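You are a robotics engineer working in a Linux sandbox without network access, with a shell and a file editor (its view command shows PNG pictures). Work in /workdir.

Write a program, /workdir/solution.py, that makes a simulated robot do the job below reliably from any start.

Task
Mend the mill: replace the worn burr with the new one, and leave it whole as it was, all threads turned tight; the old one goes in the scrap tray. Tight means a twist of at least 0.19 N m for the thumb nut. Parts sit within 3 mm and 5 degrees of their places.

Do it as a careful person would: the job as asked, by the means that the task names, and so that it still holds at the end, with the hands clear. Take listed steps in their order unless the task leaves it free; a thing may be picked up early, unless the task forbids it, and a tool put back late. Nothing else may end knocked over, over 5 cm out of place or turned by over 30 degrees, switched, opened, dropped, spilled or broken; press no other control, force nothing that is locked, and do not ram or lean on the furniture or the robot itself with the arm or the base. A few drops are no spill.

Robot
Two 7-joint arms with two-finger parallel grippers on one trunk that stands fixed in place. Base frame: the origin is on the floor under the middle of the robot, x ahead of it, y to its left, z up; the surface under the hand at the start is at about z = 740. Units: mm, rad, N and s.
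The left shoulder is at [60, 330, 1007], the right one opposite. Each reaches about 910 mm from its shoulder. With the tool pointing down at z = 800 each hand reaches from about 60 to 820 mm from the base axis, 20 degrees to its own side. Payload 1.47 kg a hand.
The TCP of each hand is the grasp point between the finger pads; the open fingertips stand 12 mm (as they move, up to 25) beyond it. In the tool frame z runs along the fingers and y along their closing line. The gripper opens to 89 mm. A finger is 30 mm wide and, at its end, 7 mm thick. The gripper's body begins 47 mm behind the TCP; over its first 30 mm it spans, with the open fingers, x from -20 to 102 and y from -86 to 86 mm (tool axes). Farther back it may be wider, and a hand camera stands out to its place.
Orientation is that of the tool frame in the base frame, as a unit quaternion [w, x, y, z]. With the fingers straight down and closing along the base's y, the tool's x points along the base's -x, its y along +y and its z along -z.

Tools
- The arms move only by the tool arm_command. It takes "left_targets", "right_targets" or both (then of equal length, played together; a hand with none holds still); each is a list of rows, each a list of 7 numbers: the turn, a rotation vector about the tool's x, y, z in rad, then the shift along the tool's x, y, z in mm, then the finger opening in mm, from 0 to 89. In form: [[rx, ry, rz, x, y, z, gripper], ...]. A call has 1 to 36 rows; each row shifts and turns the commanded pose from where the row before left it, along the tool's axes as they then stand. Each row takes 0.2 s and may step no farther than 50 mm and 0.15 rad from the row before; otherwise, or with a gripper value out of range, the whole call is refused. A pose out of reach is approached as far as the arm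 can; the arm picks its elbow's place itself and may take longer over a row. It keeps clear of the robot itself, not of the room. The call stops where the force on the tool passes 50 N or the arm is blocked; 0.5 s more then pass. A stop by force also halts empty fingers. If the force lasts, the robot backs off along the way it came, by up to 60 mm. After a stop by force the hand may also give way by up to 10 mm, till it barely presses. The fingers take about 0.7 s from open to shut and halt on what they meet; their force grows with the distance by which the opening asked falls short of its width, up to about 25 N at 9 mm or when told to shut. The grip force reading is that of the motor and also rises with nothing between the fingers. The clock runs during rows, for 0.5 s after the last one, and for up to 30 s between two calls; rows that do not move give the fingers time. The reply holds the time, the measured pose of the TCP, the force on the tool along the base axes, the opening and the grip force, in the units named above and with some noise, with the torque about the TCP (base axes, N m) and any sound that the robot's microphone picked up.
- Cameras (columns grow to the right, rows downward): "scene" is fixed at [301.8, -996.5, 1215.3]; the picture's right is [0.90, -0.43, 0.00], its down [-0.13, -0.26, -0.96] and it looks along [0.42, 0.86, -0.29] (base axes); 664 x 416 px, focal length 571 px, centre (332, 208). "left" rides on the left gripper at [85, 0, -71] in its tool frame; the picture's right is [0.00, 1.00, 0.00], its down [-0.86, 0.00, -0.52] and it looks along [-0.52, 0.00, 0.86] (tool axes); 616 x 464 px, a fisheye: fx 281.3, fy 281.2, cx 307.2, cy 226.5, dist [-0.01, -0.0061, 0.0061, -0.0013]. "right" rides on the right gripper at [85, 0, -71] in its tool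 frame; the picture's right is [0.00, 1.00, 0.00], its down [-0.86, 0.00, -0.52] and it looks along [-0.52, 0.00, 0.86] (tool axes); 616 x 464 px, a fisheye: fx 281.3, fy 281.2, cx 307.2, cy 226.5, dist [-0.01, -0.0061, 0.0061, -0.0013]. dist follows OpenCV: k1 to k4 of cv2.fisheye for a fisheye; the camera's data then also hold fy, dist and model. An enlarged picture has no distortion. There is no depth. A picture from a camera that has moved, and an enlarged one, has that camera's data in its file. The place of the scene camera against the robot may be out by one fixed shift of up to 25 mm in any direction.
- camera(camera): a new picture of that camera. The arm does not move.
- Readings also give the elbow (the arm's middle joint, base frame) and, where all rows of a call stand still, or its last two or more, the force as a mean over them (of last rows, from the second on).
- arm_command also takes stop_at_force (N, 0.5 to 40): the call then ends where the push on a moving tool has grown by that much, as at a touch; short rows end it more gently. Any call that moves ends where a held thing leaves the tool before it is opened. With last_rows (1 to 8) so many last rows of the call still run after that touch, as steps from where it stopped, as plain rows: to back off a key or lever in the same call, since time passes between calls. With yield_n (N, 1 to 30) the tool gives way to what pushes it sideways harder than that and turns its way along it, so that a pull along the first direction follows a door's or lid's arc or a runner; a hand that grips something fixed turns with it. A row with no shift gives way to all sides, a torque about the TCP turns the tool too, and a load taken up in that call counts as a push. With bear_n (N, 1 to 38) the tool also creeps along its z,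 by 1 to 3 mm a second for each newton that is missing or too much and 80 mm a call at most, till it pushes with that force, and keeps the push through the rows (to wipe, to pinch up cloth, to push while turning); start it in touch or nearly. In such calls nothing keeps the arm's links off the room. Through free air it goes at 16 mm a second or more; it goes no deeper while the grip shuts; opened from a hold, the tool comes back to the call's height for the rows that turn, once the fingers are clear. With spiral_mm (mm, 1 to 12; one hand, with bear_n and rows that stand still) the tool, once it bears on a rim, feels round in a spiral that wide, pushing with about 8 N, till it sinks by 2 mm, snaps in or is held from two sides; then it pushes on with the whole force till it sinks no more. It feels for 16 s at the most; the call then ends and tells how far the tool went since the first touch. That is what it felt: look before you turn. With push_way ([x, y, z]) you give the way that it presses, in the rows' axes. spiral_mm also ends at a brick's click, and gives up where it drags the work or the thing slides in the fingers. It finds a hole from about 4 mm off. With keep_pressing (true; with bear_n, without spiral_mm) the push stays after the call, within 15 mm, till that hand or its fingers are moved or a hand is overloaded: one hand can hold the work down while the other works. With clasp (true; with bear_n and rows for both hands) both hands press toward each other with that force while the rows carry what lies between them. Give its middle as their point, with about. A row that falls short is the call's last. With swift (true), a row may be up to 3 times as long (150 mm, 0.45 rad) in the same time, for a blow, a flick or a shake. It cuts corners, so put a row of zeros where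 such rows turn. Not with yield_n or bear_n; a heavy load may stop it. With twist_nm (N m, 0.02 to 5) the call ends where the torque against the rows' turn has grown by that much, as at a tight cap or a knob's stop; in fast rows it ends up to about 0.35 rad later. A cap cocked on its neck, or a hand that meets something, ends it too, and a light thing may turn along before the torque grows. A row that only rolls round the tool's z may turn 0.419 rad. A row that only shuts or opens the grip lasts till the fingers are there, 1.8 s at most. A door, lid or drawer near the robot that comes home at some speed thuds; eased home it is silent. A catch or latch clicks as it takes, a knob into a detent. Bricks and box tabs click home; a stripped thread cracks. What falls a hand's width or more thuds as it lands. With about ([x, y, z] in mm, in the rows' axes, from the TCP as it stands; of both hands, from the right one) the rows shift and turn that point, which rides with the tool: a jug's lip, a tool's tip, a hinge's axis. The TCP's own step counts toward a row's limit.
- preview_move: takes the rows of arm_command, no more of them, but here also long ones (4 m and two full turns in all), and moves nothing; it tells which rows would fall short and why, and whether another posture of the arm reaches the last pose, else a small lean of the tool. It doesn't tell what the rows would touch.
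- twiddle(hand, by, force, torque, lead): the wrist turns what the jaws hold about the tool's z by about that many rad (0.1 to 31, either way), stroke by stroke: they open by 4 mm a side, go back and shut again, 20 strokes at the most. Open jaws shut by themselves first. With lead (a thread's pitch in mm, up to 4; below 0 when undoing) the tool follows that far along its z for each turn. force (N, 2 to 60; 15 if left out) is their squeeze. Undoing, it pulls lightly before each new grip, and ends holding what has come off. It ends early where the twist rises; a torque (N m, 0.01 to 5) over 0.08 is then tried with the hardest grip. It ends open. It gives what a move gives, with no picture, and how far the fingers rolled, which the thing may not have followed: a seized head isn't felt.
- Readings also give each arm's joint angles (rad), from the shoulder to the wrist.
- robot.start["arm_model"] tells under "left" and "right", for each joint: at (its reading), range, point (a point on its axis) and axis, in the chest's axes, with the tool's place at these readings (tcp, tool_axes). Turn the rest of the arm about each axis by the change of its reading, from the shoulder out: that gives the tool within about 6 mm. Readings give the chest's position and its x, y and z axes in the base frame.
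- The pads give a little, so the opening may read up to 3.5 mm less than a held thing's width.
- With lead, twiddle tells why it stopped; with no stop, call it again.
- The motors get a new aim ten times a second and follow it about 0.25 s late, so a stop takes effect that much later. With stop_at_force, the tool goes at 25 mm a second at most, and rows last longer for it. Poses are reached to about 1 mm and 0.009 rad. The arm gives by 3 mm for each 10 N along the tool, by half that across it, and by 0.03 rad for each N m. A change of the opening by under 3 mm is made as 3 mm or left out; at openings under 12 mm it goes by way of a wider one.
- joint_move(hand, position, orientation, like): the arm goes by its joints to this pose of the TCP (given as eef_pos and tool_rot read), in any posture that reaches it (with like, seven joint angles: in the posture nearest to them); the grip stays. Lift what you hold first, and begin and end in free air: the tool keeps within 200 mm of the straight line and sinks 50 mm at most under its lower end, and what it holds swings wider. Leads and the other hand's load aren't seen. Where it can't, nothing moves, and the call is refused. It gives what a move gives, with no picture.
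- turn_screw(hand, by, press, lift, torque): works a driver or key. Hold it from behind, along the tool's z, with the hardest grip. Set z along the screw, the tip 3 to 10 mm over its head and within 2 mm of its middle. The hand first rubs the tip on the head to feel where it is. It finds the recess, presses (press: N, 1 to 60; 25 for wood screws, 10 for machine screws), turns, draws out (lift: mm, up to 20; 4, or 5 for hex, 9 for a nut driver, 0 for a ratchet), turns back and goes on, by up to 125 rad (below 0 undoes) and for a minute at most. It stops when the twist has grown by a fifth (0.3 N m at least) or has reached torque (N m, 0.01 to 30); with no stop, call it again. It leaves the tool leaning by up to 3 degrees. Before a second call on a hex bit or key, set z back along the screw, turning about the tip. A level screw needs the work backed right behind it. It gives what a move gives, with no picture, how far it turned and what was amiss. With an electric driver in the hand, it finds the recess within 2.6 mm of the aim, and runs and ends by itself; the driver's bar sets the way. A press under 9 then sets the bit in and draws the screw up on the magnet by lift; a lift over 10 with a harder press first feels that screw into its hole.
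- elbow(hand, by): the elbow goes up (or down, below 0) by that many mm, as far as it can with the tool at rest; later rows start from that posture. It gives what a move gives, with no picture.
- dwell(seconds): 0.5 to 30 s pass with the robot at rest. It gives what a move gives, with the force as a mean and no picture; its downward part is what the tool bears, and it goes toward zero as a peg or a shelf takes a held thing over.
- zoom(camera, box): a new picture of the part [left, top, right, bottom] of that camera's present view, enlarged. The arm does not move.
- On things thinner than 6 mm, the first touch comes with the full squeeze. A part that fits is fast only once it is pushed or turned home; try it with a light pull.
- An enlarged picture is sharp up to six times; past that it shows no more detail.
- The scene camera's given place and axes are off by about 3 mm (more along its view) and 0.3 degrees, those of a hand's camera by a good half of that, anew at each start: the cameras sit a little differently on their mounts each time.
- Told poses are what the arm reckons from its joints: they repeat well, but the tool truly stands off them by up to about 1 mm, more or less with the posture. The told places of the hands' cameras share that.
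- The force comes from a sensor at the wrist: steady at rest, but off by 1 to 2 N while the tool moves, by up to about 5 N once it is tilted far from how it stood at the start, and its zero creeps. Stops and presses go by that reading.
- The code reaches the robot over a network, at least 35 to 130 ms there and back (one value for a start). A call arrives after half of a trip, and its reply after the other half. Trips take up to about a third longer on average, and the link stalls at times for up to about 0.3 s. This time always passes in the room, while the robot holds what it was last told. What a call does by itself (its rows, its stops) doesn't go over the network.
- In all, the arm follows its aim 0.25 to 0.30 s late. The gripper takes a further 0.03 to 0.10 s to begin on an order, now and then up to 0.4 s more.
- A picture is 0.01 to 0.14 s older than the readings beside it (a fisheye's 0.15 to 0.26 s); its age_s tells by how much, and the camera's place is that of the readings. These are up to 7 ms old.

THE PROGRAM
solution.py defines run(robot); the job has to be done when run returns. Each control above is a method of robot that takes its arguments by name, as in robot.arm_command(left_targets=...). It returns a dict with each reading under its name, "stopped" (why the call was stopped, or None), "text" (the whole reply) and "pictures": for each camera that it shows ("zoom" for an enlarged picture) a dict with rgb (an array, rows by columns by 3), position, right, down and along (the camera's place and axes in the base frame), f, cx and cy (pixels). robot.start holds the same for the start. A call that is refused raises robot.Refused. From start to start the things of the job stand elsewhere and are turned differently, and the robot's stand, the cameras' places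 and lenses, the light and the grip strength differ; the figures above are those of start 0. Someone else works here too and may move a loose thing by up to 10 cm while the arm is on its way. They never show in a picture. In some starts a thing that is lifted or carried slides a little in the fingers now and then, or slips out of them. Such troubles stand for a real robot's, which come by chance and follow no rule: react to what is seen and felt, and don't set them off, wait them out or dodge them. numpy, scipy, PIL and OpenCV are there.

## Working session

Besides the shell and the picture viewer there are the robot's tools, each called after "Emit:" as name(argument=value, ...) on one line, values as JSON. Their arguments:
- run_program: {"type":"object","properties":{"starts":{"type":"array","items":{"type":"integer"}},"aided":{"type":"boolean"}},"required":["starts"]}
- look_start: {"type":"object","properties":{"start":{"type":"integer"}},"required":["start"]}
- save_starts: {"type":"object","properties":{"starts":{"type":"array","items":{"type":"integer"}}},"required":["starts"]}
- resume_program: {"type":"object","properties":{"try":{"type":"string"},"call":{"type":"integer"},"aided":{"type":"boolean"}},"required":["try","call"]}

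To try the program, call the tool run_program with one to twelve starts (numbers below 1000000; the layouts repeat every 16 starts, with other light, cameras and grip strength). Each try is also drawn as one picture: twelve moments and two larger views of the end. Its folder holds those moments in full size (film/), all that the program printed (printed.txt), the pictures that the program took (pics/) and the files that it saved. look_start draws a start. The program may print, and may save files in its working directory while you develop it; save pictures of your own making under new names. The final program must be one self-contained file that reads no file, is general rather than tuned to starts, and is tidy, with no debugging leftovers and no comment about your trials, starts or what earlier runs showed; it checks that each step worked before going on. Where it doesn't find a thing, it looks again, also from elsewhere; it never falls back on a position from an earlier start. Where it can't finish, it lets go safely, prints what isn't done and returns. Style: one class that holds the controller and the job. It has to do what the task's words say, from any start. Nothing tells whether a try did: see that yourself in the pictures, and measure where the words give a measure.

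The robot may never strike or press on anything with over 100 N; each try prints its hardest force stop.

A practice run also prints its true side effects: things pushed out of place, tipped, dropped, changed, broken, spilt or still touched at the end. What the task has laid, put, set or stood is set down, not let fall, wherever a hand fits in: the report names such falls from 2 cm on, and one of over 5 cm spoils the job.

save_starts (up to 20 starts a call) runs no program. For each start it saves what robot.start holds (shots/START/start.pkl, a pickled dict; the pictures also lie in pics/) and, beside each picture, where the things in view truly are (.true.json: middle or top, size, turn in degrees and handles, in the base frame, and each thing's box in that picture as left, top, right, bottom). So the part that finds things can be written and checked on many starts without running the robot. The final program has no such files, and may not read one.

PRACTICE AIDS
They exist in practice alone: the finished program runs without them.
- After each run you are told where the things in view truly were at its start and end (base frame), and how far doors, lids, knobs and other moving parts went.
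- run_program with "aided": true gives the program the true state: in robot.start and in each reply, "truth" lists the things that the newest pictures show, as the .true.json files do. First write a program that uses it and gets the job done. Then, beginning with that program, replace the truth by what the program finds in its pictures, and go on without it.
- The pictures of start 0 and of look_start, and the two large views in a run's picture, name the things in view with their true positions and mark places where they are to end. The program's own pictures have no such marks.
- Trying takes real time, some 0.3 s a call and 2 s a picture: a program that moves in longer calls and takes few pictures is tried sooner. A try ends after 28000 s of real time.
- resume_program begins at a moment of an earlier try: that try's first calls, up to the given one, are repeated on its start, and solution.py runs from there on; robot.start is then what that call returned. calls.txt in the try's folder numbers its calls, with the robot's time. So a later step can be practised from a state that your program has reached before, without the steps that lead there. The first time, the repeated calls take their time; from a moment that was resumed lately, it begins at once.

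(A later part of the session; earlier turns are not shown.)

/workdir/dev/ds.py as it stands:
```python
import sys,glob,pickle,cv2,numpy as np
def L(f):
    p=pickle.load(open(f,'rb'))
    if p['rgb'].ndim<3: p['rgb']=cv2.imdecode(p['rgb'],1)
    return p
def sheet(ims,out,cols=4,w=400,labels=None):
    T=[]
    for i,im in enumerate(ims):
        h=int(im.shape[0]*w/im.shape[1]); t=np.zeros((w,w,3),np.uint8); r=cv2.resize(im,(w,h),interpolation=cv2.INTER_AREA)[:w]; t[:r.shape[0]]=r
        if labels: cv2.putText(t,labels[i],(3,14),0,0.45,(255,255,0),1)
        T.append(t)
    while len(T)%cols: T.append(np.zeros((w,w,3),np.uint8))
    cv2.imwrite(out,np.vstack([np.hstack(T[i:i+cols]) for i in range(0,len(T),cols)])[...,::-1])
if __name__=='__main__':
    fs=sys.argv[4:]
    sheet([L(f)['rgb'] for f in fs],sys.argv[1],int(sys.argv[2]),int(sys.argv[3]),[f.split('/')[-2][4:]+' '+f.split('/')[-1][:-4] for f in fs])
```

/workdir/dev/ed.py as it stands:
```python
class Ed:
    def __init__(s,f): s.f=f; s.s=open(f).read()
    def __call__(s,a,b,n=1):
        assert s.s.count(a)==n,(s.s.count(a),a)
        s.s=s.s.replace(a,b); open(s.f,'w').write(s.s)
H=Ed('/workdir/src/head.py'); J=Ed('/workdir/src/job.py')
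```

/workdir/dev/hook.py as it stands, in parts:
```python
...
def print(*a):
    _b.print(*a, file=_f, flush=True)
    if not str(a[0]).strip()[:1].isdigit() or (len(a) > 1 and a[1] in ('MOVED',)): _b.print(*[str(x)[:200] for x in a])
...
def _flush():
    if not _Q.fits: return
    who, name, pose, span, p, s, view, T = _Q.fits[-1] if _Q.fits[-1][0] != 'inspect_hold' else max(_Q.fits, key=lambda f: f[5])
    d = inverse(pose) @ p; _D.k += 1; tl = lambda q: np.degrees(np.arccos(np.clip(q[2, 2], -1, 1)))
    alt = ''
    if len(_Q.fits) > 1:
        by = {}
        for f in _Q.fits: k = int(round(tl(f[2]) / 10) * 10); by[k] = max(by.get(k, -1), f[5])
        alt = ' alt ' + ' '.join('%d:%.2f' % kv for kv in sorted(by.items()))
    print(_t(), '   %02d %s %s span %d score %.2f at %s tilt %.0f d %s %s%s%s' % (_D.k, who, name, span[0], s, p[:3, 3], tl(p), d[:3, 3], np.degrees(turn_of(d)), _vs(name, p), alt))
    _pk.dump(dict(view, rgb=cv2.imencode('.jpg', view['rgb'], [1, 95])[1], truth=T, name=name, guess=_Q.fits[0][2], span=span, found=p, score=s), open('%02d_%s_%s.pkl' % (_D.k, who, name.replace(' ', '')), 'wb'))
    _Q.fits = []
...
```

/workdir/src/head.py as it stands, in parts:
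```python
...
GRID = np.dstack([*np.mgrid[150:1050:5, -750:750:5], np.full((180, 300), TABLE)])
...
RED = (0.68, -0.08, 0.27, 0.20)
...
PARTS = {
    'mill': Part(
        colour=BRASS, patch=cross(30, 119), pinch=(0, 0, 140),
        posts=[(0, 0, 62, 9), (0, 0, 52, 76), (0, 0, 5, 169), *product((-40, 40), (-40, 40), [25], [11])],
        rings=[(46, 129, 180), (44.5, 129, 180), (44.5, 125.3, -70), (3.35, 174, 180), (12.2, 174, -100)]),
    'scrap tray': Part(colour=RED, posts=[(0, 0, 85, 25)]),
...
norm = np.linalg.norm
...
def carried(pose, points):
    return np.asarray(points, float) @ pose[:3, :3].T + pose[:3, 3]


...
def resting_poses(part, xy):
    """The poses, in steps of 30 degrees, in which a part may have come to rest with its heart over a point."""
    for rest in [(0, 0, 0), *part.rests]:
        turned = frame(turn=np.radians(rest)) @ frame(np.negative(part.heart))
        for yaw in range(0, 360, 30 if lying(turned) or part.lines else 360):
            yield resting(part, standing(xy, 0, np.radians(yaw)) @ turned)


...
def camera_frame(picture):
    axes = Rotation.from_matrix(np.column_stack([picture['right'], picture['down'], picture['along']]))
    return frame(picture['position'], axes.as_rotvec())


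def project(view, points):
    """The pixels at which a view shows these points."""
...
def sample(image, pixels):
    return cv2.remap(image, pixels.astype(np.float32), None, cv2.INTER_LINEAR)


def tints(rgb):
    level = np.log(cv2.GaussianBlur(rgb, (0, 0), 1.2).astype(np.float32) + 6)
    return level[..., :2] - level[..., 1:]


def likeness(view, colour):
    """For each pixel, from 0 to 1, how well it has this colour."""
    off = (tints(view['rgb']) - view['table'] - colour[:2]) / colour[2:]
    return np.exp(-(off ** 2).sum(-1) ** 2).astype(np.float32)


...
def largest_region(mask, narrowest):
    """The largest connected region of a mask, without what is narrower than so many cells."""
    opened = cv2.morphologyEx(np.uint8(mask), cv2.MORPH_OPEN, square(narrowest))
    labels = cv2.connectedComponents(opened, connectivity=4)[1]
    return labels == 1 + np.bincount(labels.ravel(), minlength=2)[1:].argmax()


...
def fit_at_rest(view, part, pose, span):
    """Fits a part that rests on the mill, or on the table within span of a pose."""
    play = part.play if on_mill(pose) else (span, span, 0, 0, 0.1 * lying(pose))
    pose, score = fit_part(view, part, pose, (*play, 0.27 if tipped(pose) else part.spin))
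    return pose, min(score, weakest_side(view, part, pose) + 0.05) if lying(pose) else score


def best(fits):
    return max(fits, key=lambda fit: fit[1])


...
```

```bash
cd /workdir; grep -n -A40 "DROPPED" runs/039_start8/log.txt | cut -c1-230 | head -60; echo; grep -n -B4 -A8 "scrap tray is not" runs/039_start11/log.txt | cut -c1-230
```

```text
42:DROPPED worn burr [661.0, -24.0, 761.0] 8.0 96
43-Trying again: the worn burr is not in the fingers.
44- 245.0 RECOVER r p [ 629.3 -143.9  841.5] ln 70 tw 1.25 F [ 1.6 -0.6 -1.1] T 0.24 o 0.0 q [-0.7  1.   0.9  1.7  0.7  0.9 -2.2]
45- 255.7    21 find_around worn burr span 130 score 0.54 at [589.7 -81.6 740. ] tilt 0 d [ -8.6 -39.6   0. ] [ 0.  0. -0.] cerr [-71.3 -57.6   2. ] tilt 96
46- 255.7    22 find worn burr span 3 score 0.43 at [589.6 -82.2 740. ] tilt 0 d [0.1 0.  0. ] [ 0.  0. -0.] cerr [-71.4 -58.2   2. ] tilt 96 alt 0:0.43 110:-0.08
47- 255.7    could_lie worn burr [589.6 -82.2] False 120
48- 255.7    23 find worn burr span 3 score 0.19 at [613.5 -74.7 757.5] tilt 98 d [ 3.2 -7.  -1.8] [-9.4 -3.6 -1.9] cerr [-29.  -37.4  -6.6] tilt 96 alt 0:-0.14 100:0.19 110:0.18
49- 255.7    could_lie worn burr [613.5 -74.7] False 68
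50- 269.7    24 find_around worn burr span 130 score 0.53 at [589.8 -82.1 740. ] tilt 0 d [-17.6 -60.3   0. ] [ 0.  0. -0.] cerr [-71.2 -58.1   2. ] tilt 96
51- 269.7    25 find worn burr span 3 score 0.43 at [590.  -82.1 740. ] tilt 0 d [-0. -0.  0.] [ 0.  0. -0.] cerr [-71.  -58.1   2. ] tilt 96 alt 0:0.44 110:0.00
52- 269.7    could_lie worn burr [590.  -82.1] False 117
53- 269.7    26 find worn burr span 3 score 0.20 at [613.8 -68.8 758.8] tilt 99 d [1.4 0.  0. ] [-0.4 -1.8 -0.1] cerr [-27.7 -33.3  -6. ] tilt 96 alt 0:-0.13 100:0.20 110:0.18
54- 269.7    could_lie worn burr [613.8 -68.8] False 52
55- 283.8    27 find_around worn burr span 130 score 0.53 at [ 471.9 -132.5  740. ] tilt 0 d [32.4 22.1  0. ] [ 0.  0. -0.] cerr [-189.1 -108.5    2. ] tilt 96
56- 283.8    28 find worn burr span 3 score 0.37 at [ 472.5 -131.4  740. ] tilt 0 d [0.1 0.  0. ] [0. 0. 0.] cerr [-188.5 -107.4    2. ] tilt 96 alt 0:0.38 110:0.19
57- 283.8    could_lie worn burr [ 472.5 -131.4] False 314
58- 292.2    29 find_around worn burr span 130 score 0.53 at [589.7 -82.  740. ] tilt 0 d [ -8.2 -39.6   0. ] [ 0.  0. -0.] cerr [-71.3 -58.    2. ] tilt 96
59- 292.2    30 find worn burr span 3 score 0.43 at [589.8 -82.  740. ] tilt 0 d [ 0.1 -0.3  0. ] [0. 0. 0.] cerr [-71.2 -58.    2. ] tilt 96 alt 0:0.45 110:-0.02
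60- 292.2    could_lie worn burr [589.8 -82. ] False 120
61- 292.2    31 find worn burr span 3 score 0.20 at [611.6 -65.8 758.1] tilt 99 d [2.7 2.1 1.8] [ 2.2 -3.9  0.5] cerr [-33.3 -25.8  -6.3] tilt 96 alt 0:-0.12 100:0.20 110:0.16
62- 292.2    could_lie worn burr [611.6 -65.8] False 42
63- 306.7    32 find_around worn burr span 130 score 0.30 at [669.2 -30.1 740. ] tilt 0 d [130.   19.8   0. ] [ 0.  0. -0.] cerr [ 8.2 -6.1  2. ] tilt 96
64- 306.7    33 find worn burr span 3 score 0.32 at [653.1 -33.  758.2] tilt 99 d [ 2.1 -0.5  1.3] [ 0.9 -3.   0.2] cerr [ 10.8 -22.   -6.3] tilt 96 alt 0:0.23 100:0.32 110:0.40
65- 306.7    could_lie worn burr [653.1 -33. ] False 11
66- 318.0    34 find_around worn burr span 130 score 0.00 at [ 765.8 -192.5  740. ] tilt 0 d [-108.1  115.3    0. ] [ 0.  0. -0.] cerr [ 104.8 -168.5    2. ] tilt 96
67- 321.5    35 find_around worn burr span 130 score 0.27 at [768.6 -83.1 740. ] tilt 0 d [-16.5 -81.5   0. ] [ 0.  0. -0.] cerr [107.6 -59.1   2. ] tilt 96
68- 321.5    36 find worn burr span 3 score 0.03 at [768.7 -84.6 740. ] tilt 0 d [-0.  -0.1  0. ] [ 0.  0. -0.] cerr [107.7 -60.6   2. ] tilt 96 alt 0:0.03 110:-0.00
69- 321.5    could_lie worn burr [768.7 -84.6] False 0
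70- 331.4    37 find_around worn burr span 130 score 0.35 at [471.7 -28.2 740. ] tilt 0 d [128.1  22.3   0. ] [ 0.  0. -0.] cerr [-189.3   -4.2    2. ] tilt 96
71- 331.4    38 find worn burr span 3 score 0.21 at [472.3 -29.  740. ] tilt 0 d [0. 0. 0.] [0. 0. 0.] cerr [-188.7   -5.     2. ] tilt 96 alt 0:0.21 110:-0.05
72- 342.1    39 find_around worn burr span 130 score -0.31 at [ 498.5 -170.8  740. ] tilt 0 d [-129.4   47.9    0. ] [ 0.  0. -0.] cerr [-162.5 -146.8    2. ] tilt 96
73- 346.8    40 find_around worn burr span 130 score -0.12 at [743.4 -16.3 740. ] tilt 0 d [ 116.8 -106.     0. ] [ 0.  0. -0.] cerr [82.4  7.7  2. ] tilt 96
74- 351.0    41 find_around worn burr span 130 score 0.32 at [ 835.7 -244.8  740. ] tilt 0 d [-55.1 -14.6   0. ] [ 0.  0. -0.] cerr [ 174.7 -220.8    2. ] tilt 96
75- 351.0    42 find worn burr span 3 score 0.28 at [ 835.7 -244.5  740. ] tilt 0 d [-0.1 -0.   0. ] [ 0.  0. -0.] cerr [ 174.7 -220.5    2. ] tilt 96 alt 0:0.28 110:0.47
76- 351.0    could_lie worn burr [ 835.7 -244.5] False 0
77- 360.2    43 find_around worn burr span 130 score -0.09 at [ 768.3 -594.2  740. ] tilt 0 d [ 93.7 118.7   0. ] [ 0.  0. -0.] cerr [ 107.3 -570.2    2. ] tilt 96
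78- 364.0    44 find_around worn burr span 130 score -0.09 at [ 570.  -594.8  740. ] tilt 0 d [ 94.2 120.4   0. ] [ 0.  0. -0.] cerr [ -91.  -570.8    2. ] tilt 96
79- 368.3    45 find_around worn burr span 130 score 0.40 at [ 842.8 -409.1  740. ] tilt 0 d [-90.9  -7.7   0. ] [ 0.  0. -0.] cerr [ 181.8 -385.1    2. ] tilt 96
80- 368.3    46 find worn burr span 3 score 0.30 at [ 843.8 -409.2  740. ] tilt 0 d [-0. -0.  0.] [0. 0. 0.] cerr [ 182.8 -385.2    2. ] tilt 96 alt 0:0.30 110:0.28
81- 368.3    could_lie worn burr [ 843.8 -409.2] False 31
82- 379.0    47 find_around worn burr span 130 score -0.25 at [520.4 377.4 740. ] tilt 0 d [ -76.8 -130.     0. ] [ 0.  0. -0.] cerr [-140.6  401.4    2. ] tilt 96

47- 275.3 PLAN left no 0 heading 90 lean -0 twist -0.65 [ 425.8 -151.7  800. ]
48- 283.8 TOOK worn burr l p [ 425.5 -152.   815.3] ln -0 tw -0.65 F [ 0.4  0.3 -2.1] T -0.01 o 20.8 q [ 0.6  0.7  0.4  1.6 -0.3  0.9 -0.5]
49- 292.1    tray (array([620.4, 344.8, 744. ]), ' err [ 17.4 -22.2   0. ] yaw -120.0 tilt None')
50- 294.1    tray None
51:Trying again: the scrap tray is not where it was.
52- 294.1 RECOVER l p [619.6 344.7 843.3] ln 0 tw -1.60 F [ 0.2  0.3 -2. ] T -0.01 o 20.8 q [-0.2  0.4  0.2  1.8 -0.1  0.9 -1.5]
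53- 306.4    26 inspect_hold worn burr span 9 score 0.88 at [ 422.9 -149.2  761.3] tilt 1 d [-1.3 -1.2 -3.7] [-0.  -1.1  0. ] err [-2.1 -1.2 -3.7] yaw -90.0 tilt 0
54- 309.9 LOWER worn burr [ 425. -150.  740.] left -3.5 NOSTOP l p [ 425.9 -153.2  800.1] ln -1 tw -0.65 F [ 0.   0.6 -0.6] T -0.01 o 20.8 q [ 0.6  0.7  0.4  1.6 -0.3  0.9 -0.5]  err [-1.  0.  0.] yaw -90.0 tilt 1
55- 313.7    27 find worn burr span 3 score 0.88 at [ 424.8 -152.8  740. ] tilt 0 d [-0.  0.  0.] [0. 0. 0.] err [-1.2 -1.8  0. ] yaw -90.0 tilt 0 alt 0:0.88 110:0.31
56- 328.8    tray (array([603. , 359.2, 744. ]), ' err [ 0.  -7.8  0. ] yaw -120.0 tilt None')
57- 334.3    28 find_around worn burr span 130 score 0.84 at [ 424.5 -151.4  740. ] tilt 0 d [-0.3  1.4  0. ] [0. 0. 0.] err [-1.5 -0.4  0. ] yaw -90.0 tilt 0
58- 334.3    29 find worn burr span 3 score 0.78 at [ 424.  -152.1  740. ] tilt 0 d [0. 0. 0.] [0. 0. 0.] err [-2.  -1.1  0. ] yaw -90.0 tilt 0 alt 0:0.78 110:0.27
59- 334.3 PLAN left no 0 heading 90 lean -0 twist -0.65 [ 424.  -152.1  800. ]
```

```bash
cd /workdir && grep -n -A42 "DROPPED worn" runs/039_start6/log.txt | cut -c1-250; echo; grep -n -B5 -A3 "fell short" runs/039_start2/log.txt | cut -c1-250; cat dev/dr.py
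```

```text
57:DROPPED worn burr [392.0, -22.0, 757.0] -69.0 107
58-Trying again: the worn burr is not in the fingers.
59- 304.9 RECOVER r p [460.3  20.5 845.3] ln -60 tw 0.85 F [ 1.   0.5 -0.6] T -0.13 o 0.0 q [ 0.9  1.2  0.2  0.7 -0.8  2.2 -0.6]
60- 313.5    28 find_around worn burr span 130 score 0.54 at [ 443.4 -148.6  740. ] tilt 0 d [117.1 -17.2   0. ] [0. 0. 0.] cerr [  51.4 -126.6    6. ] tilt 107
61- 313.5    29 find worn burr span 3 score 0.42 at [ 443.2 -149.1  740. ] tilt 0 d [ 0. -0.  0.] [0. 0. 0.] cerr [  51.2 -127.1    6. ] tilt 107 alt 0:0.42 110:0.03
62- 313.5    could_lie worn burr [ 443.2 -149.1] False 204
63- 322.1    30 find_around worn burr span 130 score 0.53 at [ 442.6 -149.3  740. ] tilt 0 d [128.2  45.3   0. ] [0. 0. 0.] cerr [  50.6 -127.3    6. ] tilt 107
64- 322.1    31 find worn burr span 3 score 0.46 at [ 443.3 -149.7  740. ] tilt 0 d [ 0.1 -0.   0. ] [0. 0. 0.] cerr [  51.3 -127.7    6. ] tilt 107 alt 0:0.47 110:0.06
65- 322.1    could_lie worn burr [ 443.3 -149.7] False 201
66- 322.1    32 find worn burr span 3 score 0.78 at [412.9 -14.9 764.7] tilt 107 d [ 0.1 -0.  -0. ] [-0.  -0.1 -0. ] cerr [ 0.4 -0.9  0.9] tilt 107 alt 0:0.21 110:0.78
67- 322.1 PLAN right no 0 heading -159 lean 12 twist -0.40 [369.4 -31.8 768.6]
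68- 339.2    33 find worn burr span 3 score 0.74 at [412.9 -14.8 764.5] tilt 107 d [0.1 0.1 0.2] [-0.  -0.2 -0. ] cerr [ 0.4 -0.7  0.8] tilt 107 alt 0:0.20 110:0.74
69- 339.2 PLAN right no 0 heading -159 lean 12 twist -0.40 [369.3 -31.7 768.6]
70- 351.6 TOOK worn burr r p [369.5 -31.2 782.9] ln 12 tw -0.40 F [ 0.1 -0.5 -0.9] T -0.03 o 18.2 q [ 0.2  0.2  0.5  2.5 -0.6  0.3  0.9]
71- 357.4 SLID worn burr [20.3  0.4 29.9] [19.7  0.2 30.1] tilt 90 [376.0, -5.0, 773.0] r p [375.7 -24.6 803.2] ln -0 tw 0.80 F [ 0.5 -0.7 -1.9] T -0.01 o 17.5 q [-0.1  0.3  0.9  2.3 -0.4  0.6 -0.5]
72- 358.5    34 inspect_hold hopper span 9 score 0.43 at [376.3  18.5 777. ] tilt 90 d [12.2  0.4  2.7] [ 0.  -4.3 -0. ] err [ -73.7 -106.5   37. ] yaw -90.0 tilt 0 alt 10:0.27 30:0.20 40:0.21 60:0.34 80:0.41 90:0.43 110:0.40 130:0.17 150:0.16 160:0.
73- 364.6 LOWER worn burr [375.   0. 740.] left 14.8 stop r p [374.9 -24.2 792.9] ln -0 tw 0.80 F [ 0.4 -0.4 -2. ] T -0.01 o 17.5 q [-0.1  0.3  0.8  2.3 -0.4  0.6 -0.5]  cerr [0. 4. 0.] tilt 90
74- 368.7    35 find worn burr span 3 score 0.73 at [375.6  12.3 764.5] tilt 107 d [-0.  -0.1  0. ] [0.1 0.1 0. ] cerr [ 0.4 -0.7  0.8] tilt 107 alt 0:0.15 110:0.73
75- 383.3    36 find_around worn burr span 130 score 0.38 at [374.9 -26.  740. ] tilt 0 d [38.2 -0.4  0. ] [ 0.  0. -0.] cerr [ -0.1 -17.    6. ] tilt 107
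76- 383.3    37 find worn burr span 8 score 0.28 at [374.6 -24.5 740. ] tilt 0 d [-1.5 -0.3  0. ] [ 0.  0. -0.] cerr [ -0.4 -15.5   6. ] tilt 107
77- 383.3    38 find worn burr span 3 score 0.82 at [374.6  15.3 762.8] tilt 105 d [ 0.2  0.  -0.1] [-0.  -0.2 -0. ] cerr [-0.5  2.  -0. ] tilt 107 alt 0:0.26 100:0.82 110:0.83
78- 383.3 PLAN left no 0 heading 90 lean -10 twist -0.72 [374.4 -31.2 768.2]
79- 395.8    39 find worn burr span 3 score 0.61 at [374.4  12.5 760.9] tilt 102 d [-1.1  0.1  1.6] [0.1 1.1 0. ] cerr [-0.8 -0.9 -1. ] tilt 107 alt 0:0.22 100:0.61 110:0.58
80- 395.8 PLAN left no 0 heading 89 lean -10 twist -0.72 [374.  -34.4 768.2]
81- 408.0 TOOK worn burr l p [373.6 -34.1 783.4] ln -10 tw -0.73 F [-0.5  0.4 -1.8] T -0.01 o 22.1 q [ 0.5  0.4  0.5  2.  -0.4  0.9 -0.4]
82- 409.3 SLID worn burr [-23.7   0.   15.8] [17.2 -2.8 88.7] tilt 107 [377.0, -36.0, 757.0] l p [373.8 -34.5 847.3] ln -10 tw -0.73 F [-0.3  0.5  0.3] T -0.01 o 0.0 q [ 0.4  0.3  0.5  2.  -0.3  1.  -0.5]
83- 409.3 STOP stopped in row 3 (left hand): the held thing left the tool; the commanded pose is now the measured one l p [373.8 -34.5 847.3] ln -10 tw -0.73 F [-0.3  0.5  0.3] T -0.01 o 0.0 q [ 0.4  0.3  0.5  2.  -0.3  1.  -0.5]
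84-Trying again: the worn burr is not in the fingers.
85- 409.3 RECOVER l p [373.8 -34.5 847.3] ln -10 tw -0.73 F [-0.3  0.5  0.3] T -0.01 o 0.0 q [ 0.4  0.3  0.5  2.  -0.3  1.  -0.5]
86- 420.1    tray (array([630.1, 367.7, 744. ]), ' err [ 2.1 -5.3  0. ] yaw -125.0 tilt None')
87- 425.3    40 find_around worn burr span 130 score 0.40 at [377.7 -50.  740. ] tilt 0 d [62.4  4.1  0. ] [ 0.  0. -0.] cerr [  0.7 -14.    6. ] tilt 107
88- 425.3    41 find worn burr span 3 score 0.70 at [375.2 -11.5 762.5] tilt 104 d [-0.  0.  0.] [0. 0. 0.] cerr [-0.7  2.3 -0.2] tilt 107 alt 0:0.30 100:0.70 110:0.70
89- 425.3 PLAN left no 0 heading 93 lean -10 twist -0.63 [377.6 -58.  768.2]
90- 436.0    42 find worn burr span 3 score 0.63 at [374.9 -14.7 761.2] tilt 103 d [ 0.7 -0.6 -0. ] [-0.6 -0.9 -0.1] cerr [-0.8 -1.2 -0.8] tilt 107 alt 0:0.20 100:0.63 110:0.63
91- 436.0 PLAN left no 0 heading 93 lean -10 twist -0.63 [377.6 -61.6 768.2]
92- 448.6 TOOK worn burr l p [377.6 -61.4 783.5] ln -10 tw -0.63 F [-0.8  0.3 -2.1] T -0.03 o 22.1 q [ 0.5  0.5  0.5  1.9 -0.4  0.9 -0.3]
93- 454.1 SLID worn burr [-23.1   0.2  15.7] [-23.6   0.3  17. ] tilt 96 [628.0, 367.0, 832.0] l p [628.4 343.3 848.9] ln -0 tw -1.59 F [-0.7 -0.4 -1.3] T 0.0 o 22.1 q [-0.3  0.5  0.3  1.8 -0.2  0.9 -1.5]
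94- 456.9    tray (array([629.8, 358.8, 744. ]), ' err [  1.8 -14.2   0. ] yaw -125.0 tilt None')
95- 459.0    43 inspect_hold hopper span 9 score 0.74 at [629.1 390.8 805.6] tilt 95 d [ 3.3 -0.5 -2.6] [-0.   2.6  0. ] err [179.1 265.8  65.6] yaw -90.0 tilt 0
96- 463.4 LOWER worn burr [630.1 367.7 744. ] left -4.4 NOSTOP l p [631.  339.4 782.2] ln 0 tw -1.59 F [-0.1  0.2 -1.4] T 0.0 o 22.1 q [-0.3  0.6  0.3  1.8 -0.2  0.8 -1.4]  cerr [-0.9  4.7  1. ] tilt 96
97- 467.2    44 find worn burr span 3 score 0.67 at [634.6 381.9 763.4] tilt 105 d [-0. -0. -0.] [-0.  0. -0.] cerr [-0.8  0.7 -3.7] tilt 107 alt 0:0.24 110:0.67
98- 467.2    tray (array([632.3, 363.5, 744. ]), ' err [-0.7 -6.5  0. ] yaw -123.0 tilt None')
99- 480.1    45 find_around new burr span 130 score 0.85 at [ 443.  -149.2  740. ] tilt 0 d [-0.3 -0.1  0. ] [0. 0. 0.] err [ 0.  -1.2  0. ] yaw -129.0 tilt 0

128- 617.8 PLAN right no 0 heading -45 lean 30 twist 1.64 [431.5  -4.4 770.2]
129- 632.9    61 find thumb nut span 3 score 0.81 at [418.5   8.2 746.4] tilt 51 d [0. 0. 0.] [ 0.3  0.  -0.2] cerr [0.9 0.3 0.8] tilt 47 alt 0:0.50 50:0.81 90:0.34 180:0.36
130- 632.9 PLAN right no 0 heading -48 lean 30 twist 1.58 [430.7  -5.4 770.2]
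131- 648.8 TOOK thumb nut r p [430.7  -5.6 785.4] ln 30 tw 1.58 F [-0.2 -0.1 -0.8] T -0.04 o 24.1 q [-0.2  0.6  0.8  2.1  0.2  0.7 -1.9]
132- 653.8 SLID thumb nut [ 0.7  0.1 21.7] [ 0.8 -0.7 22.3] tilt 3 [617.0, -17.0, 931.0] r p [617.6 -10.  952.2] ln -20 tw 1.05 F [ 0.   0.  -0.5] T -0.01 o 24.1 q [ 0.5  1.   0.4  0.6 -0.6  1.8 -0.9]
133:Trying again: the right hand fell short of its aim.
134- 653.8 RECOVER r p [617.6 -10.  952.2] ln -20 tw 1.05 F [ 0.   0.  -0.5] T -0.01 o 24.1 q [ 0.5  1.   0.4  0.6 -0.6  1.8 -0.9]
135- 668.8    62 inspect_hold thumb nut span 9 score 0.77 at [425.7  -0.2 763.3] tilt 3 d [ 1.4  0.7 -0.6] [  0.3  -4.3 -12.5] err [ 1.7 -0.2  0.3] yaw -161.0 tilt 3
136- 672.8 LOWER thumb nut [425.   0. 740.] left -0.5 stop r p [420.4   3.9 769.7] ln -17 tw 1.77 F [-0.2 -0.3  0.3] T 0.0 o 24.1 q [ 0.3  0.5  0.6  2.1 -0.9  0.7 -1. ]  err [ 0. -1.  0.] yaw -148.0 tilt 0
# draw fits: python dev/dr.py out cols files
from t1 import *
fs=sys.argv[3:]; ims=[]
for f in fs:
    v=L(f); ims.append(draw(v,PARTS[v['name']],v['found']))
sheet(ims,sys.argv[1],int(sys.argv[2]),min(616,1850//int(sys.argv[2])),[f.split('/')[-2]+' '+f.split('/')[-1][:-4]+' %.2f'%L(f)['score'] for f in fs])
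```

```bash
cd /workdir && for r in 035 039; do echo $r; for d in runs/${r}_*; do echo -n "$(basename $d): "; grep " tray " $d/log.txt | grep -v Trying | sed 's/.*err \[\([^]]*\)\].*/(\1)/; s/.*tray None/NONE/' | tr -s ' ' | tr '\n' ' '; echo; done; done; ls runs/039_start11/pics | grep left | head -40; grep -n "camera" runs/039_start11/calls.txt | sed -n 1,20p | cut -c1-150
```

```text
035
035_start43: (-2.1 -3. 0. ) ( 2.3 -8.3 0. ) ( 1.9 -8.4 0. ) 
035_start52: ( 1.6 -9.1 0. ) ( 6. -6.2 0. ) ( 6.3 -5.7 0. ) ( 1.9 -10.9 0. ) (-1.7 -4.2 0. ) 
035_start59: (-2.3 -6.6 0. ) ( 2.7 -9.9 0. ) ( 2.8 -10.6 0. ) 
035_start62: ( 4.1 -10.5 0. ) (-0.4 -5.8 0. ) (-0.8 -8.7 0. ) 
035_start63: ( 6.1 -2.7 0. ) (-1.3 -7.7 0. ) (-0.9 -9.5 0. ) 
035_start64: (-0.4 0.5 0. ) ( 1.5 -9.7 0. ) ( 2.1 -10.3 0. ) 
035_start65: ( 0.5 -0.4 0. ) ( 4. -6.5 0. ) ( 4. -6.5 0. ) 
035_start66: ( 3.6 -4.7 0. ) ( 1.5 -5.8 0. ) ( 1.3 -5.2 0. ) 
035_start67: (-2.5 -8.2 0. ) ( 1.8 -7.9 0. ) ( 2.5 -8. 0. ) 
035_start68: (-1.3 -7.2 0. ) (-4.2 -6.9 0. ) (-3. -9.9 0. ) 
035_start69: (-1.3 0.6 0. ) ( 1.8 -8.6 0. ) ( 1.5 -9.2 0. ) 
035_start70: (-3.2 -5.8 0. ) ( 3.3 -7.2 0. ) ( 1.4 -10.1 0. ) 
039
039_start0: (-0.6 -4. 0. ) ( 2.8 -10. 0. ) ( 3.4 -9.8 0. ) 
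039_start1: ( 1.1 -1. 0. ) ( 0.5 -8.6 0. ) (-0.3 -5.9 0. ) 
039_start10: ( 0.7 -5.9 0. ) ( 2.6 -6.2 0. ) ( 6.4 -11.2 0. ) ( 2. -9.5 0. ) 
039_start11: (-5. -8.7 0. ) ( 17.4 -22.2 0. ) NONE ( 0. -7.8 0. ) ( 10.8 -18.2 0. ) ( 1.2 -12.5 0. ) 
039_start2: ( 3.9 -7.4 0. ) ( 2.8 -5.8 0. ) (-1.1 -9.2 0. ) (-1.8 -8.8 0. ) 
039_start3: (-2. -6. 0.) ( 0.5 -6.9 0. ) ( 0.6 -2.1 0. ) 
039_start4: (-0.6 -5.9 0. ) ( -0.3 -12.5 0. ) ( -0.9 -12.2 0. ) 
039_start5: (-2.4 1.7 0. ) ( 1. -3.9 0. ) ( 1.7 -7.4 0. ) ( 2.4 -7.3 0. ) 
039_start6: (-3.4 -6. 0. ) ( 2.1 -5.3 0. ) ( 1.8 -14.2 0. ) (-0.7 -6.5 0. ) 
039_start7: ( 0. -0.8 0. ) ( 1. -10.4 0. ) ( 1.2 -8.5 0. ) 
039_start8: ( 6.2 -3.3 0. ) 
039_start9: (2. 0.4 0. ) ( 2.3 -4.6 0. ) ( 5.1 -10.4 0. ) ( 1. -3.2 0. ) 
000_left.json
000_left.png
003_left.json
003_left.png
012_left.json
012_left.png
013_left.json
013_left.png
187_left.json
187_left.png
205_left.json
205_left.png
208_left.json
208_left.png
229_left.json
229_left.png
230_left.json
230_left.png
235_left.json
235_left.png
253_left.json
253_left.png
264_left.json
264_left.png
3:3 3.1 s camera
6:6 7.1 s camera
11:11 10.3 s camera
12:12 10.4 s camera
17:17 16.6 s camera
41:41 45.8 s camera
155:155 269.0 s camera
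172:172 292.2 s camera
175:175 294.1 s camera
194:194 328.9 s camera
195:195 328.9 s camera
199:199 334.3 s camera
216:216 367.2 s camera
226:226 382.5 s camera
231:231 388.6 s camera
256:256 422.7 s camera
283:283 469.4 s camera
303:303 494.2 s camera
331:331 548.8 s camera
351:351 572.1 s camera
```

```bash
cd /workdir && cat > dev/t21.py <<'EOF'
import sys, json, cv2, numpy as np, glob
sys.path.insert(0,'/workdir')
exec(open('/workdir/src/head.py').read())
def load(f):
    j=json.load(open(f[:-4]+'.json')); j['rgb']=cv2.imread(f)[...,::-1].copy(); j['pose']=camera_frame(j); return j
fs=[f for f in sorted(glob.glob('runs/039_start11/pics/*_left.png'))]
v=load(fs[1]); print(list(v))
px=project(v,GRID[20:-10,20:-20]); lit=sample(v['rgb'],px).max(-1)>60
tint=np.median(sample(tints(v['rgb']),px)[lit],0)
ims=[]
for f in [fs[i] for i in (3,5,6,7)]:
    v=load(f); v['table']=tint
    l=likeness(v,RED)
    ims.append(np.vstack([v['rgb'][...,::-1],np.dstack([np.uint8(l*255)]*3)]))
cv2.imwrite('pics/s1.png',cv2.resize(np.hstack(ims),None,fx=0.7,fy=0.7,interpolation=cv2.INTER_AREA))
EOF
python dev/t21.py
```

```text
['position', 'right', 'down', 'along', 'f', 'cx', 'cy', 'fy', 'dist', 'model', 'age_s', 'rgb', 'pose']
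```

View /workdir/pics/s1.png

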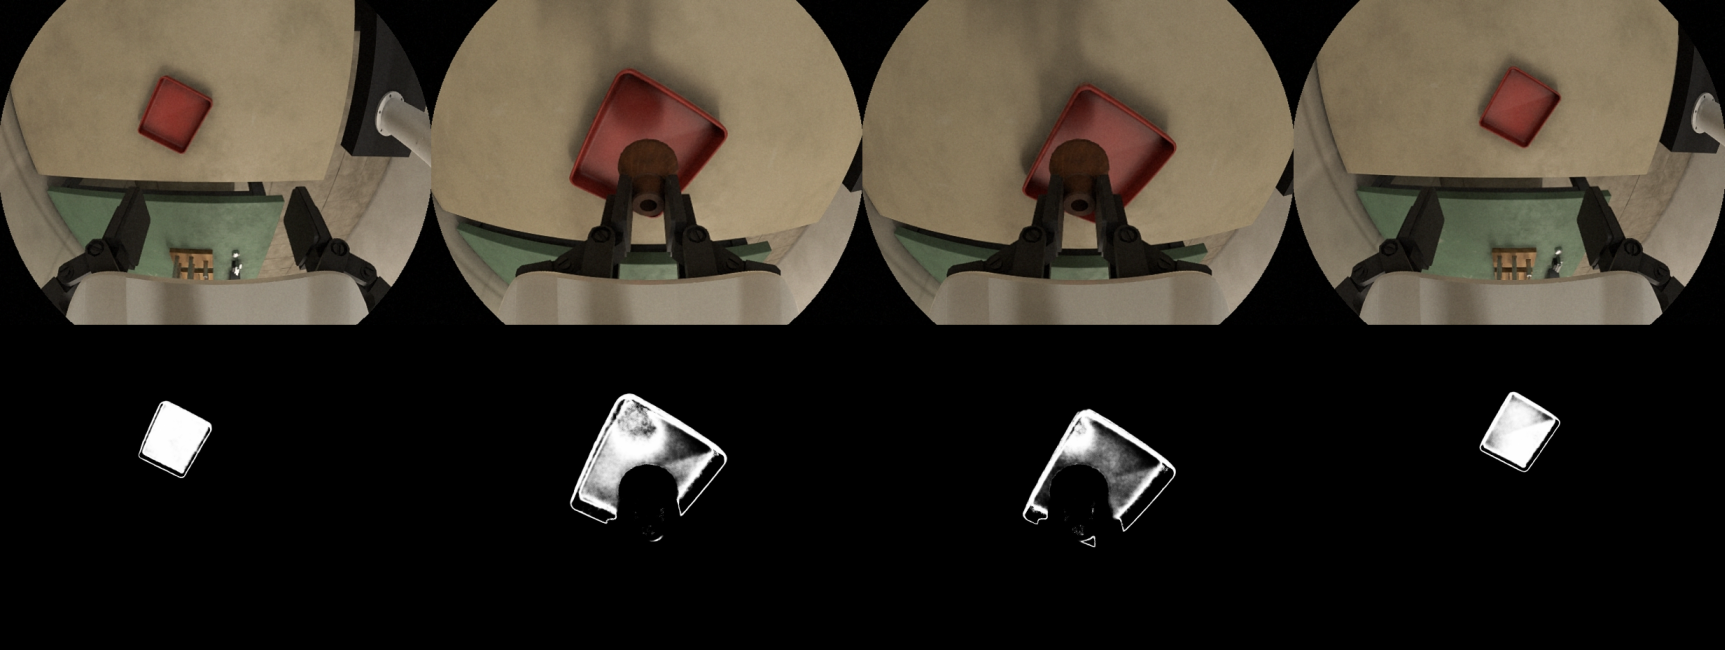

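```bash
cd /workdir && cat > dev/t22.py <<'EOF'
import sys, json, cv2, numpy as np, glob, re
exec(open('/workdir/src/head.py').read())
def load(f):
    j=json.load(open(f[:-4]+'.json')); j['rgb']=cv2.imread(f)[...,::-1].copy(); j['pose']=camera_frame(j); return j
opts=[(RED,20),((0.9,-0.08,0.55,0.22),20),((0.9,-0.08,0.55,0.28),20),((0.95,-0.08,0.65,0.25),20),((0.9,-0.08,0.55,0.25),25)]
res={i:{'hi':[], 'lo':[]} for i in range(len(opts))}
for d in sorted(glob.glob('runs/03[0159]_start*')):
    log=open(d+'/log.txt').read()
    if 'MOVED scrap' in log: continue
    m=re.search(r'tray \(array\(\[([^\]]*)\]\), \' err \[([^\]]*)\]',log)
    true=np.array([float(x) for x in m[1].split(',')])-np.array([float(x) for x in m[2].split()])
    fs=sorted(glob.glob(d+'/pics/*_left.png'))
    v=load(fs[1]); px=project(v,GRID[20:-10,20:-20]); lit=sample(v['rgb'],px).max(-1)>60
    tint=np.median(sample(tints(v['rgb']),px)[lit],0)
    for f in fs[2:]:
        j=json.load(open(f[:-4]+'.json'))
        if j.get('model')!='fisheye' or norm(np.array(j['position'][:2])+(0,85)-true[:2])>170: continue
        v=load(f); v['table']=tint
        for i,(c,h) in enumerate(opts):
            red = sample(likeness(v, c), project(v, GRID + (0, 0, h))) > 0.5
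            pts=np.float32(GRID[largest_region(red, 1)][:, :2])
            middle, sides, _ = cv2.minAreaRect(pts) if len(pts) else ((0,0),(0,0),0)
            res[i]['hi' if j['position'][2]>1050 else 'lo'].append((*(np.array(middle)-true[:2]),min(sides),max(sides)))
np.set_printoptions(precision=1,suppress=True,linewidth=200)
for i,o in enumerate(opts):
    for k in ('hi','lo'):
        a=np.array(res[i][k]); print(o,k,len(a),'mean',a.mean(0),'min',a.min(0),'max',a.max(0))
EOF
python dev/t22.py
```

```text
((0.68, -0.08, 0.27, 0.2), 20) hi 137 mean [  0.8  -3.8 104.3 122.2] min [ -5.5 -10.5  96.9 115.8] max [  8.    7.3 110.  129.8]
((0.68, -0.08, 0.27, 0.2), 20) lo 96 mean [  1.7  -9.   95.  116.2] min [ -4.6 -59.5  30.   35. ] max [ 17.4  -1.7 105.  130.9]
((0.9, -0.08, 0.55, 0.22), 20) hi 137 mean [  1.3  -0.3 108.5 129.9] min [ -2.4  -3.8 106.7 119.7] max [  5.2   3.5 110.8 136. ]
((0.9, -0.08, 0.55, 0.22), 20) lo 96 mean [  1.1  -0.3 109.  130.7] min [-13.7 -24.1  71.2 108.9] max [ 14.9   5.6 115.  135.6]
((0.9, -0.08, 0.55, 0.28), 20) hi 137 mean [  1.3  -0.3 108.7 130.1] min [ -2.4  -3.8 106.8 119.7] max [  5.    3.3 111.4 136.5]
((0.9, -0.08, 0.55, 0.28), 20) lo 96 mean [  1.1  -0.3 109.2 130.9] min [-11.4 -20.4  71.2 109.8] max [ 14.9   5.6 115.  135.6]
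((0.95, -0.08, 0.65, 0.25), 20) hi 137 mean [  1.3  -0.4 109.1 130.6] min [ -2.4  -3.4 107.2 120.3] max [  4.9   3.8 112.3 137. ]
((0.95, -0.08, 0.65, 0.25), 20) lo 96 mean [  0.8   0.2 110.5 131.5] min [ -3.   -4.5 108.  126.7] max [  4.1   5.6 115.  135.6]
((0.9, -0.08, 0.55, 0.25), 25) hi 137 mean [  0.9  -1.6 107.  128.1] min [ -3.6  -7.  105.  119.7] max [  5.2   3.7 110.  134.6]
((0.9, -0.08, 0.55, 0.25), 25) lo 96 mean [  0.9  -2.9 106.  126.7] min [-10.8 -23.3  57.1 105.8] max [ 18.7   2.6 110.5 131.8]
```

```bash
cd /workdir && cat > dev/p2.py <<'EOF'
from ed import *
H("RED = (0.68, -0.08, 0.27, 0.20)", "RED = (0.95, -0.08, 0.65, 0.25)")
J("if min(sides) > 50 else None", "if 80 < min(sides) <= max(sides) < 170 else None")
EOF
cd dev && PYTHONPATH=. python p2.py; cd ..; python dev/dr.py pics/s1.png 3 runs/039_start8/{21,23,32,33}_*.pkl && python -c "
import cv2,numpy as np
a=cv2.imread('pics/s1.png'); b=cv2.resize(cv2.imread('runs/039_start8/bare.png'),None,fx=2,fy=2,interpolation=0); print(a.shape,b.shape)
a[-b.shape[0]:,-b.shape[1]:]=b; cv2.imwrite('pics/s1.png',a)"; head -30 dev/t1.py
```

```text
(1232, 1848, 3) (360, 600, 3)
import sys,time; sys.path[:0]=['/workdir/dev','/workdir/src']
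from ds import *
from head import *
np.set_printoptions(precision=2,suppress=True,linewidth=190)
RUNS=['011_start0','011_start3','012_start1','012_start3','012_start5','012_start6','012_start7']
CAL=pickle.load(open('/workdir/dev/cal.pkl','rb')); CAL['012_start5']=np.array([0,0,0,0,0,0,.25,2.4])
TN={'thumb nut':'thumb nut','crank':'mill crank','hopper':'brass hopper','worn burr':'worn burr','new burr':'new burr'}
def table(r,h):
    p=L(glob.glob(f'/workdir/runs/{r}/*_{"over" if h=="right" else "overL"}.pkl')[0]); p['pose']=camera_frame(p)
    G=np.array([[[x,y,740] for x in range(350,750,10)] for y in range(-400,450,10)],float); uv=project(p,G); ok=(uv>0).all(-1)&(uv<[615,300]).all(-1)
    return np.median(sample(tints(p['rgb']),uv)[ok],0)
def V(r,tag,k=0):
    f=sorted(glob.glob(f'/workdir/runs/{r}/*_{tag}.pkl'))
    if not f: return None
    p=L(f[k]); c=CAL[r] if p['hand']=='right' else np.zeros(8)
    p['pose']=camera_frame(p)@frame(c[:3],c[3:6]); p['table']=table(r,p['hand']); p['shift']=c[6:8]
    T=np.eye(4); T[:3,3],T[:3,:3]=p['tool']; p['T']=p['tool']=T; return p
def true(p,n):
    t=p['truth'][TN[n]]; c=np.array(t['centre'][:2])+p['shift']; a=np.radians(t['yaw'])
    if n=='crank': c-=43*np.array([np.cos(a),np.sin(a)])
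    return standing(c,t['foot_top_z'][0],a),t
def draw(v,part,pose):
    im=v['rgb'].copy()
    for q in project(v,carried(pose,outline(part,pose,v)[0])): cv2.circle(im,tuple(int(round(x*8)) for x in q),10,(0,255,0),-1,16,3)
    return im
if __name__=='__main__':
  ims=[]
  for tag,n in [('nut_in','thumb nut'),('thumb_fit','thumb nut'),('worn_in','worn burr'),('new_fit','new burr'),('mill_fit','crank'),('hop_in','hopper'),('brass_fit','hopper')]:
    for r in RUNS:
        v=V(r,tag)
```

View /workdir/pics/s1.png

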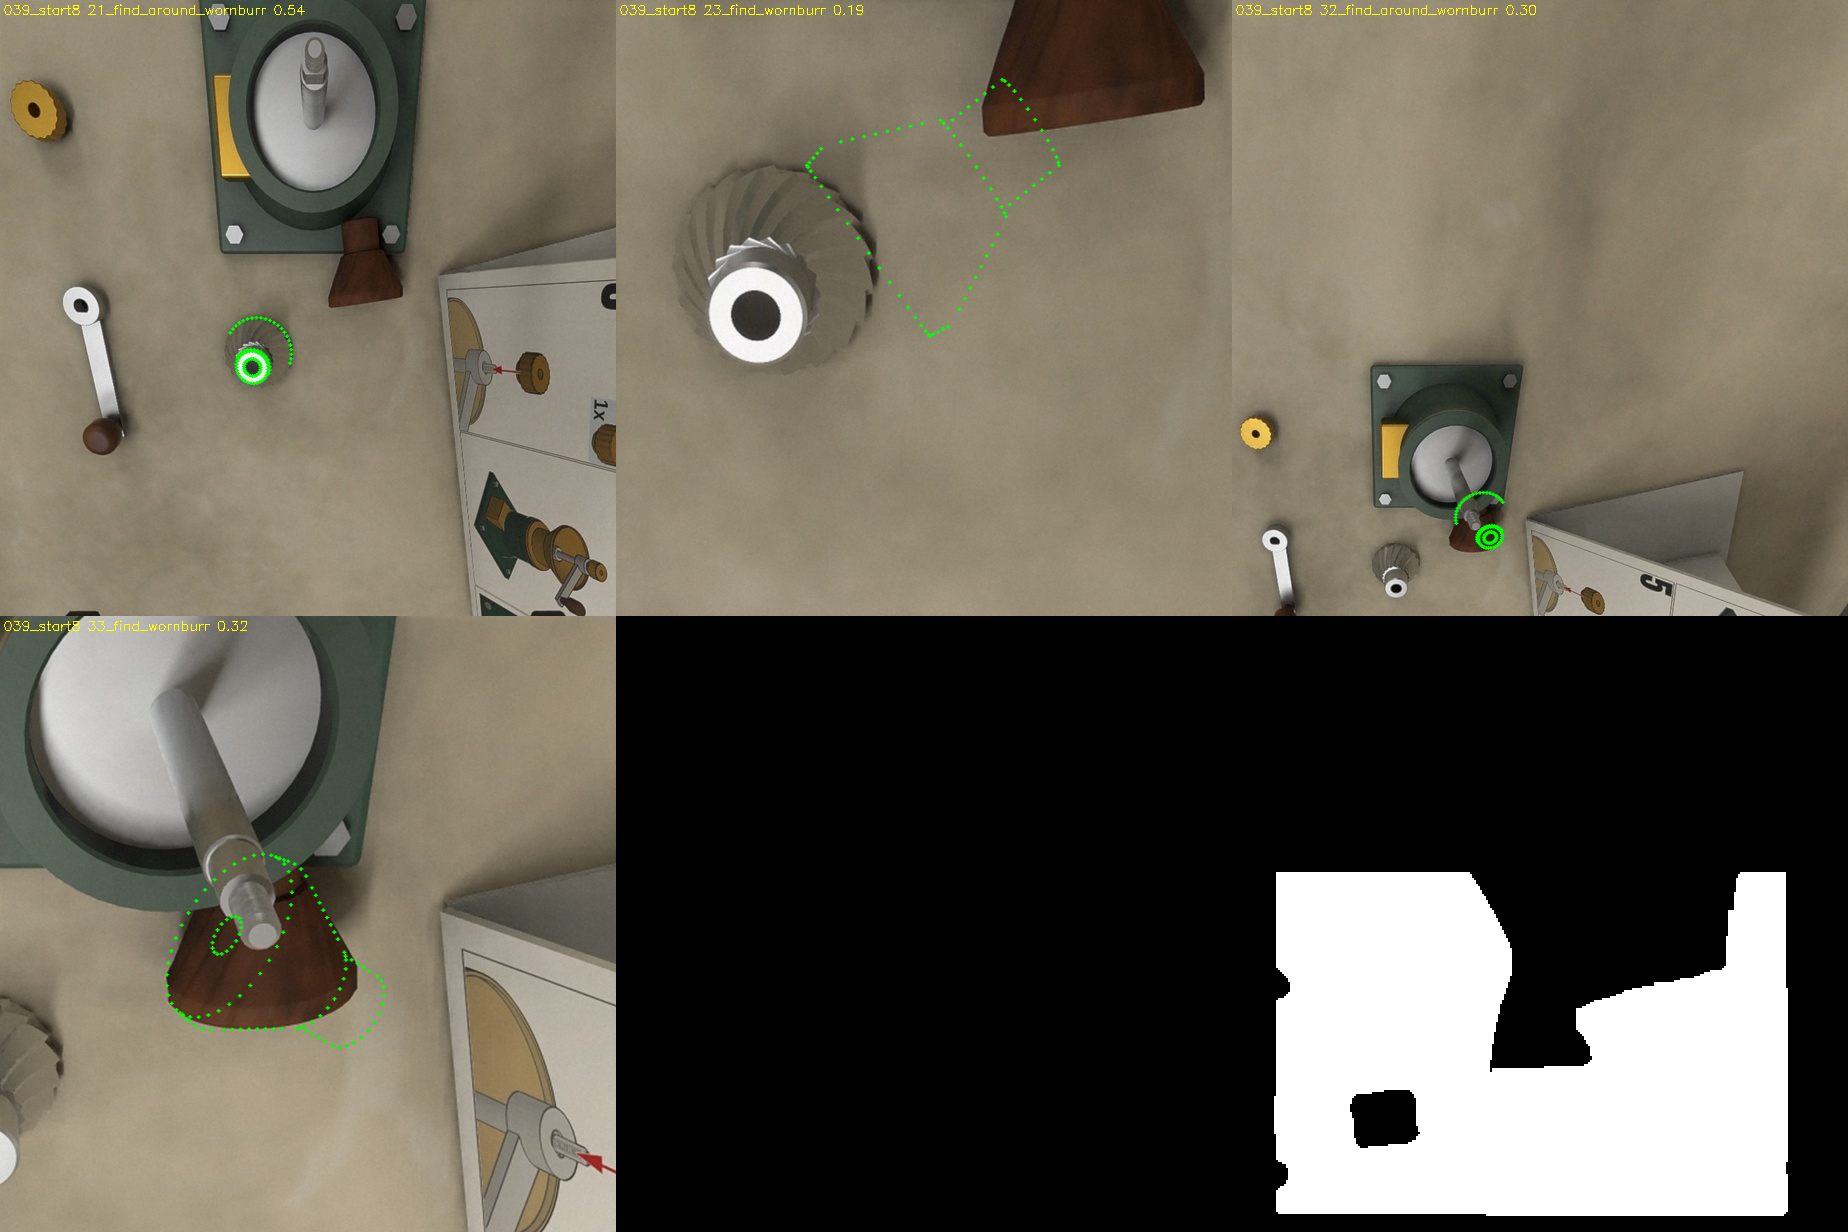

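```bash
cd /workdir && cat > dev/t23.py <<'EOF'
from t1 import *
def anyhow(v,name,xy,rests=None):
    part=PARTS[name]
    if rests: part=replace(part,rests=rests)
    fits=[fit_at_rest(v,part,o,30) for o in resting_poses(part,xy)]
    p,s=fit_at_rest(v,part,best(fits)[0],3)
    return p,s
v=L('runs/039_start8/21_find_around_wornburr.pkl')
t=time.time()
for name,xy,rests in [('worn burr',(661,-24),None),('worn burr',(661,-24),[(0,107,0),(0,96,0)]),('thumb nut',(578,40),None),('thumb nut',(575,60),None),('thumb nut',(575,20),None),('new burr',(580,-10),None),('new burr',(680,90),None),('new burr',(630,95),None),('hopper',(570,40),None)]:
    p,s=anyhow(v,name,xy,rests); print(name,xy,'%.2f'%s,p[:3,3],carried(p,(0,0,23)),'tilt %.0f'%np.degrees(np.arccos(p[2,2])),'%.1f s'%(time.time()-t)); t=time.time()
EOF
PYTHONPATH=dev python dev/t23.py
```

```text
Traceback (most recent call last):
  File "/workdir/dev/t23.py", line 1, in <module>
    from t1 import *
  File "/workdir/dev/t1.py", line 2, in <module>
    from ds import *
  File "/workdir/dev/ds.py", line 1, in <module>
    import sys,glob,pickle,cv2,numpy as np
ModuleNotFoundError: No module named 'cv2'
```

```bash
cd /workdir && python dev/t23.py
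```

```text
worn burr (661, -24) 0.83 [663.56 -47.35 757.24] [660.75 -24.72 754.26] tilt 97 3.9 s
worn burr (661, -24) 0.76 [662.92 -46.5  763.23] [659.94 -23.76 761.45] tilt 94 7.2 s
thumb nut (578, 40) 0.33 [588.92  37.88 753.34] [587.46  14.97 752.  ] tilt 93 6.6 s
thumb nut (575, 60) 0.30 [583.58  31.84 740.  ] [583.58  31.84 763.  ] tilt 0 6.5 s
thumb nut (575, 20) 0.28 [583.34  31.78 740.  ] [583.34  31.78 763.  ] tilt 0 6.7 s
new burr (580, -10) 0.38 [571.38  -2.45 758.89] [593.98  -4.34 755.06] tilt 100 4.1 s
new burr (680, 90) 0.21 [674.17  74.7  740.  ] [674.17  74.7  763.  ] tilt 0 3.9 s
new burr (630, 95) 0.36 [630.85  66.01 740.  ] [630.85  66.01 763.  ] tilt 0 3.9 s
hopper (570, 40) 0.21 [530.69  33.4  776.1 ] [553.33  31.22 779.49] tilt 82 6.0 s
```

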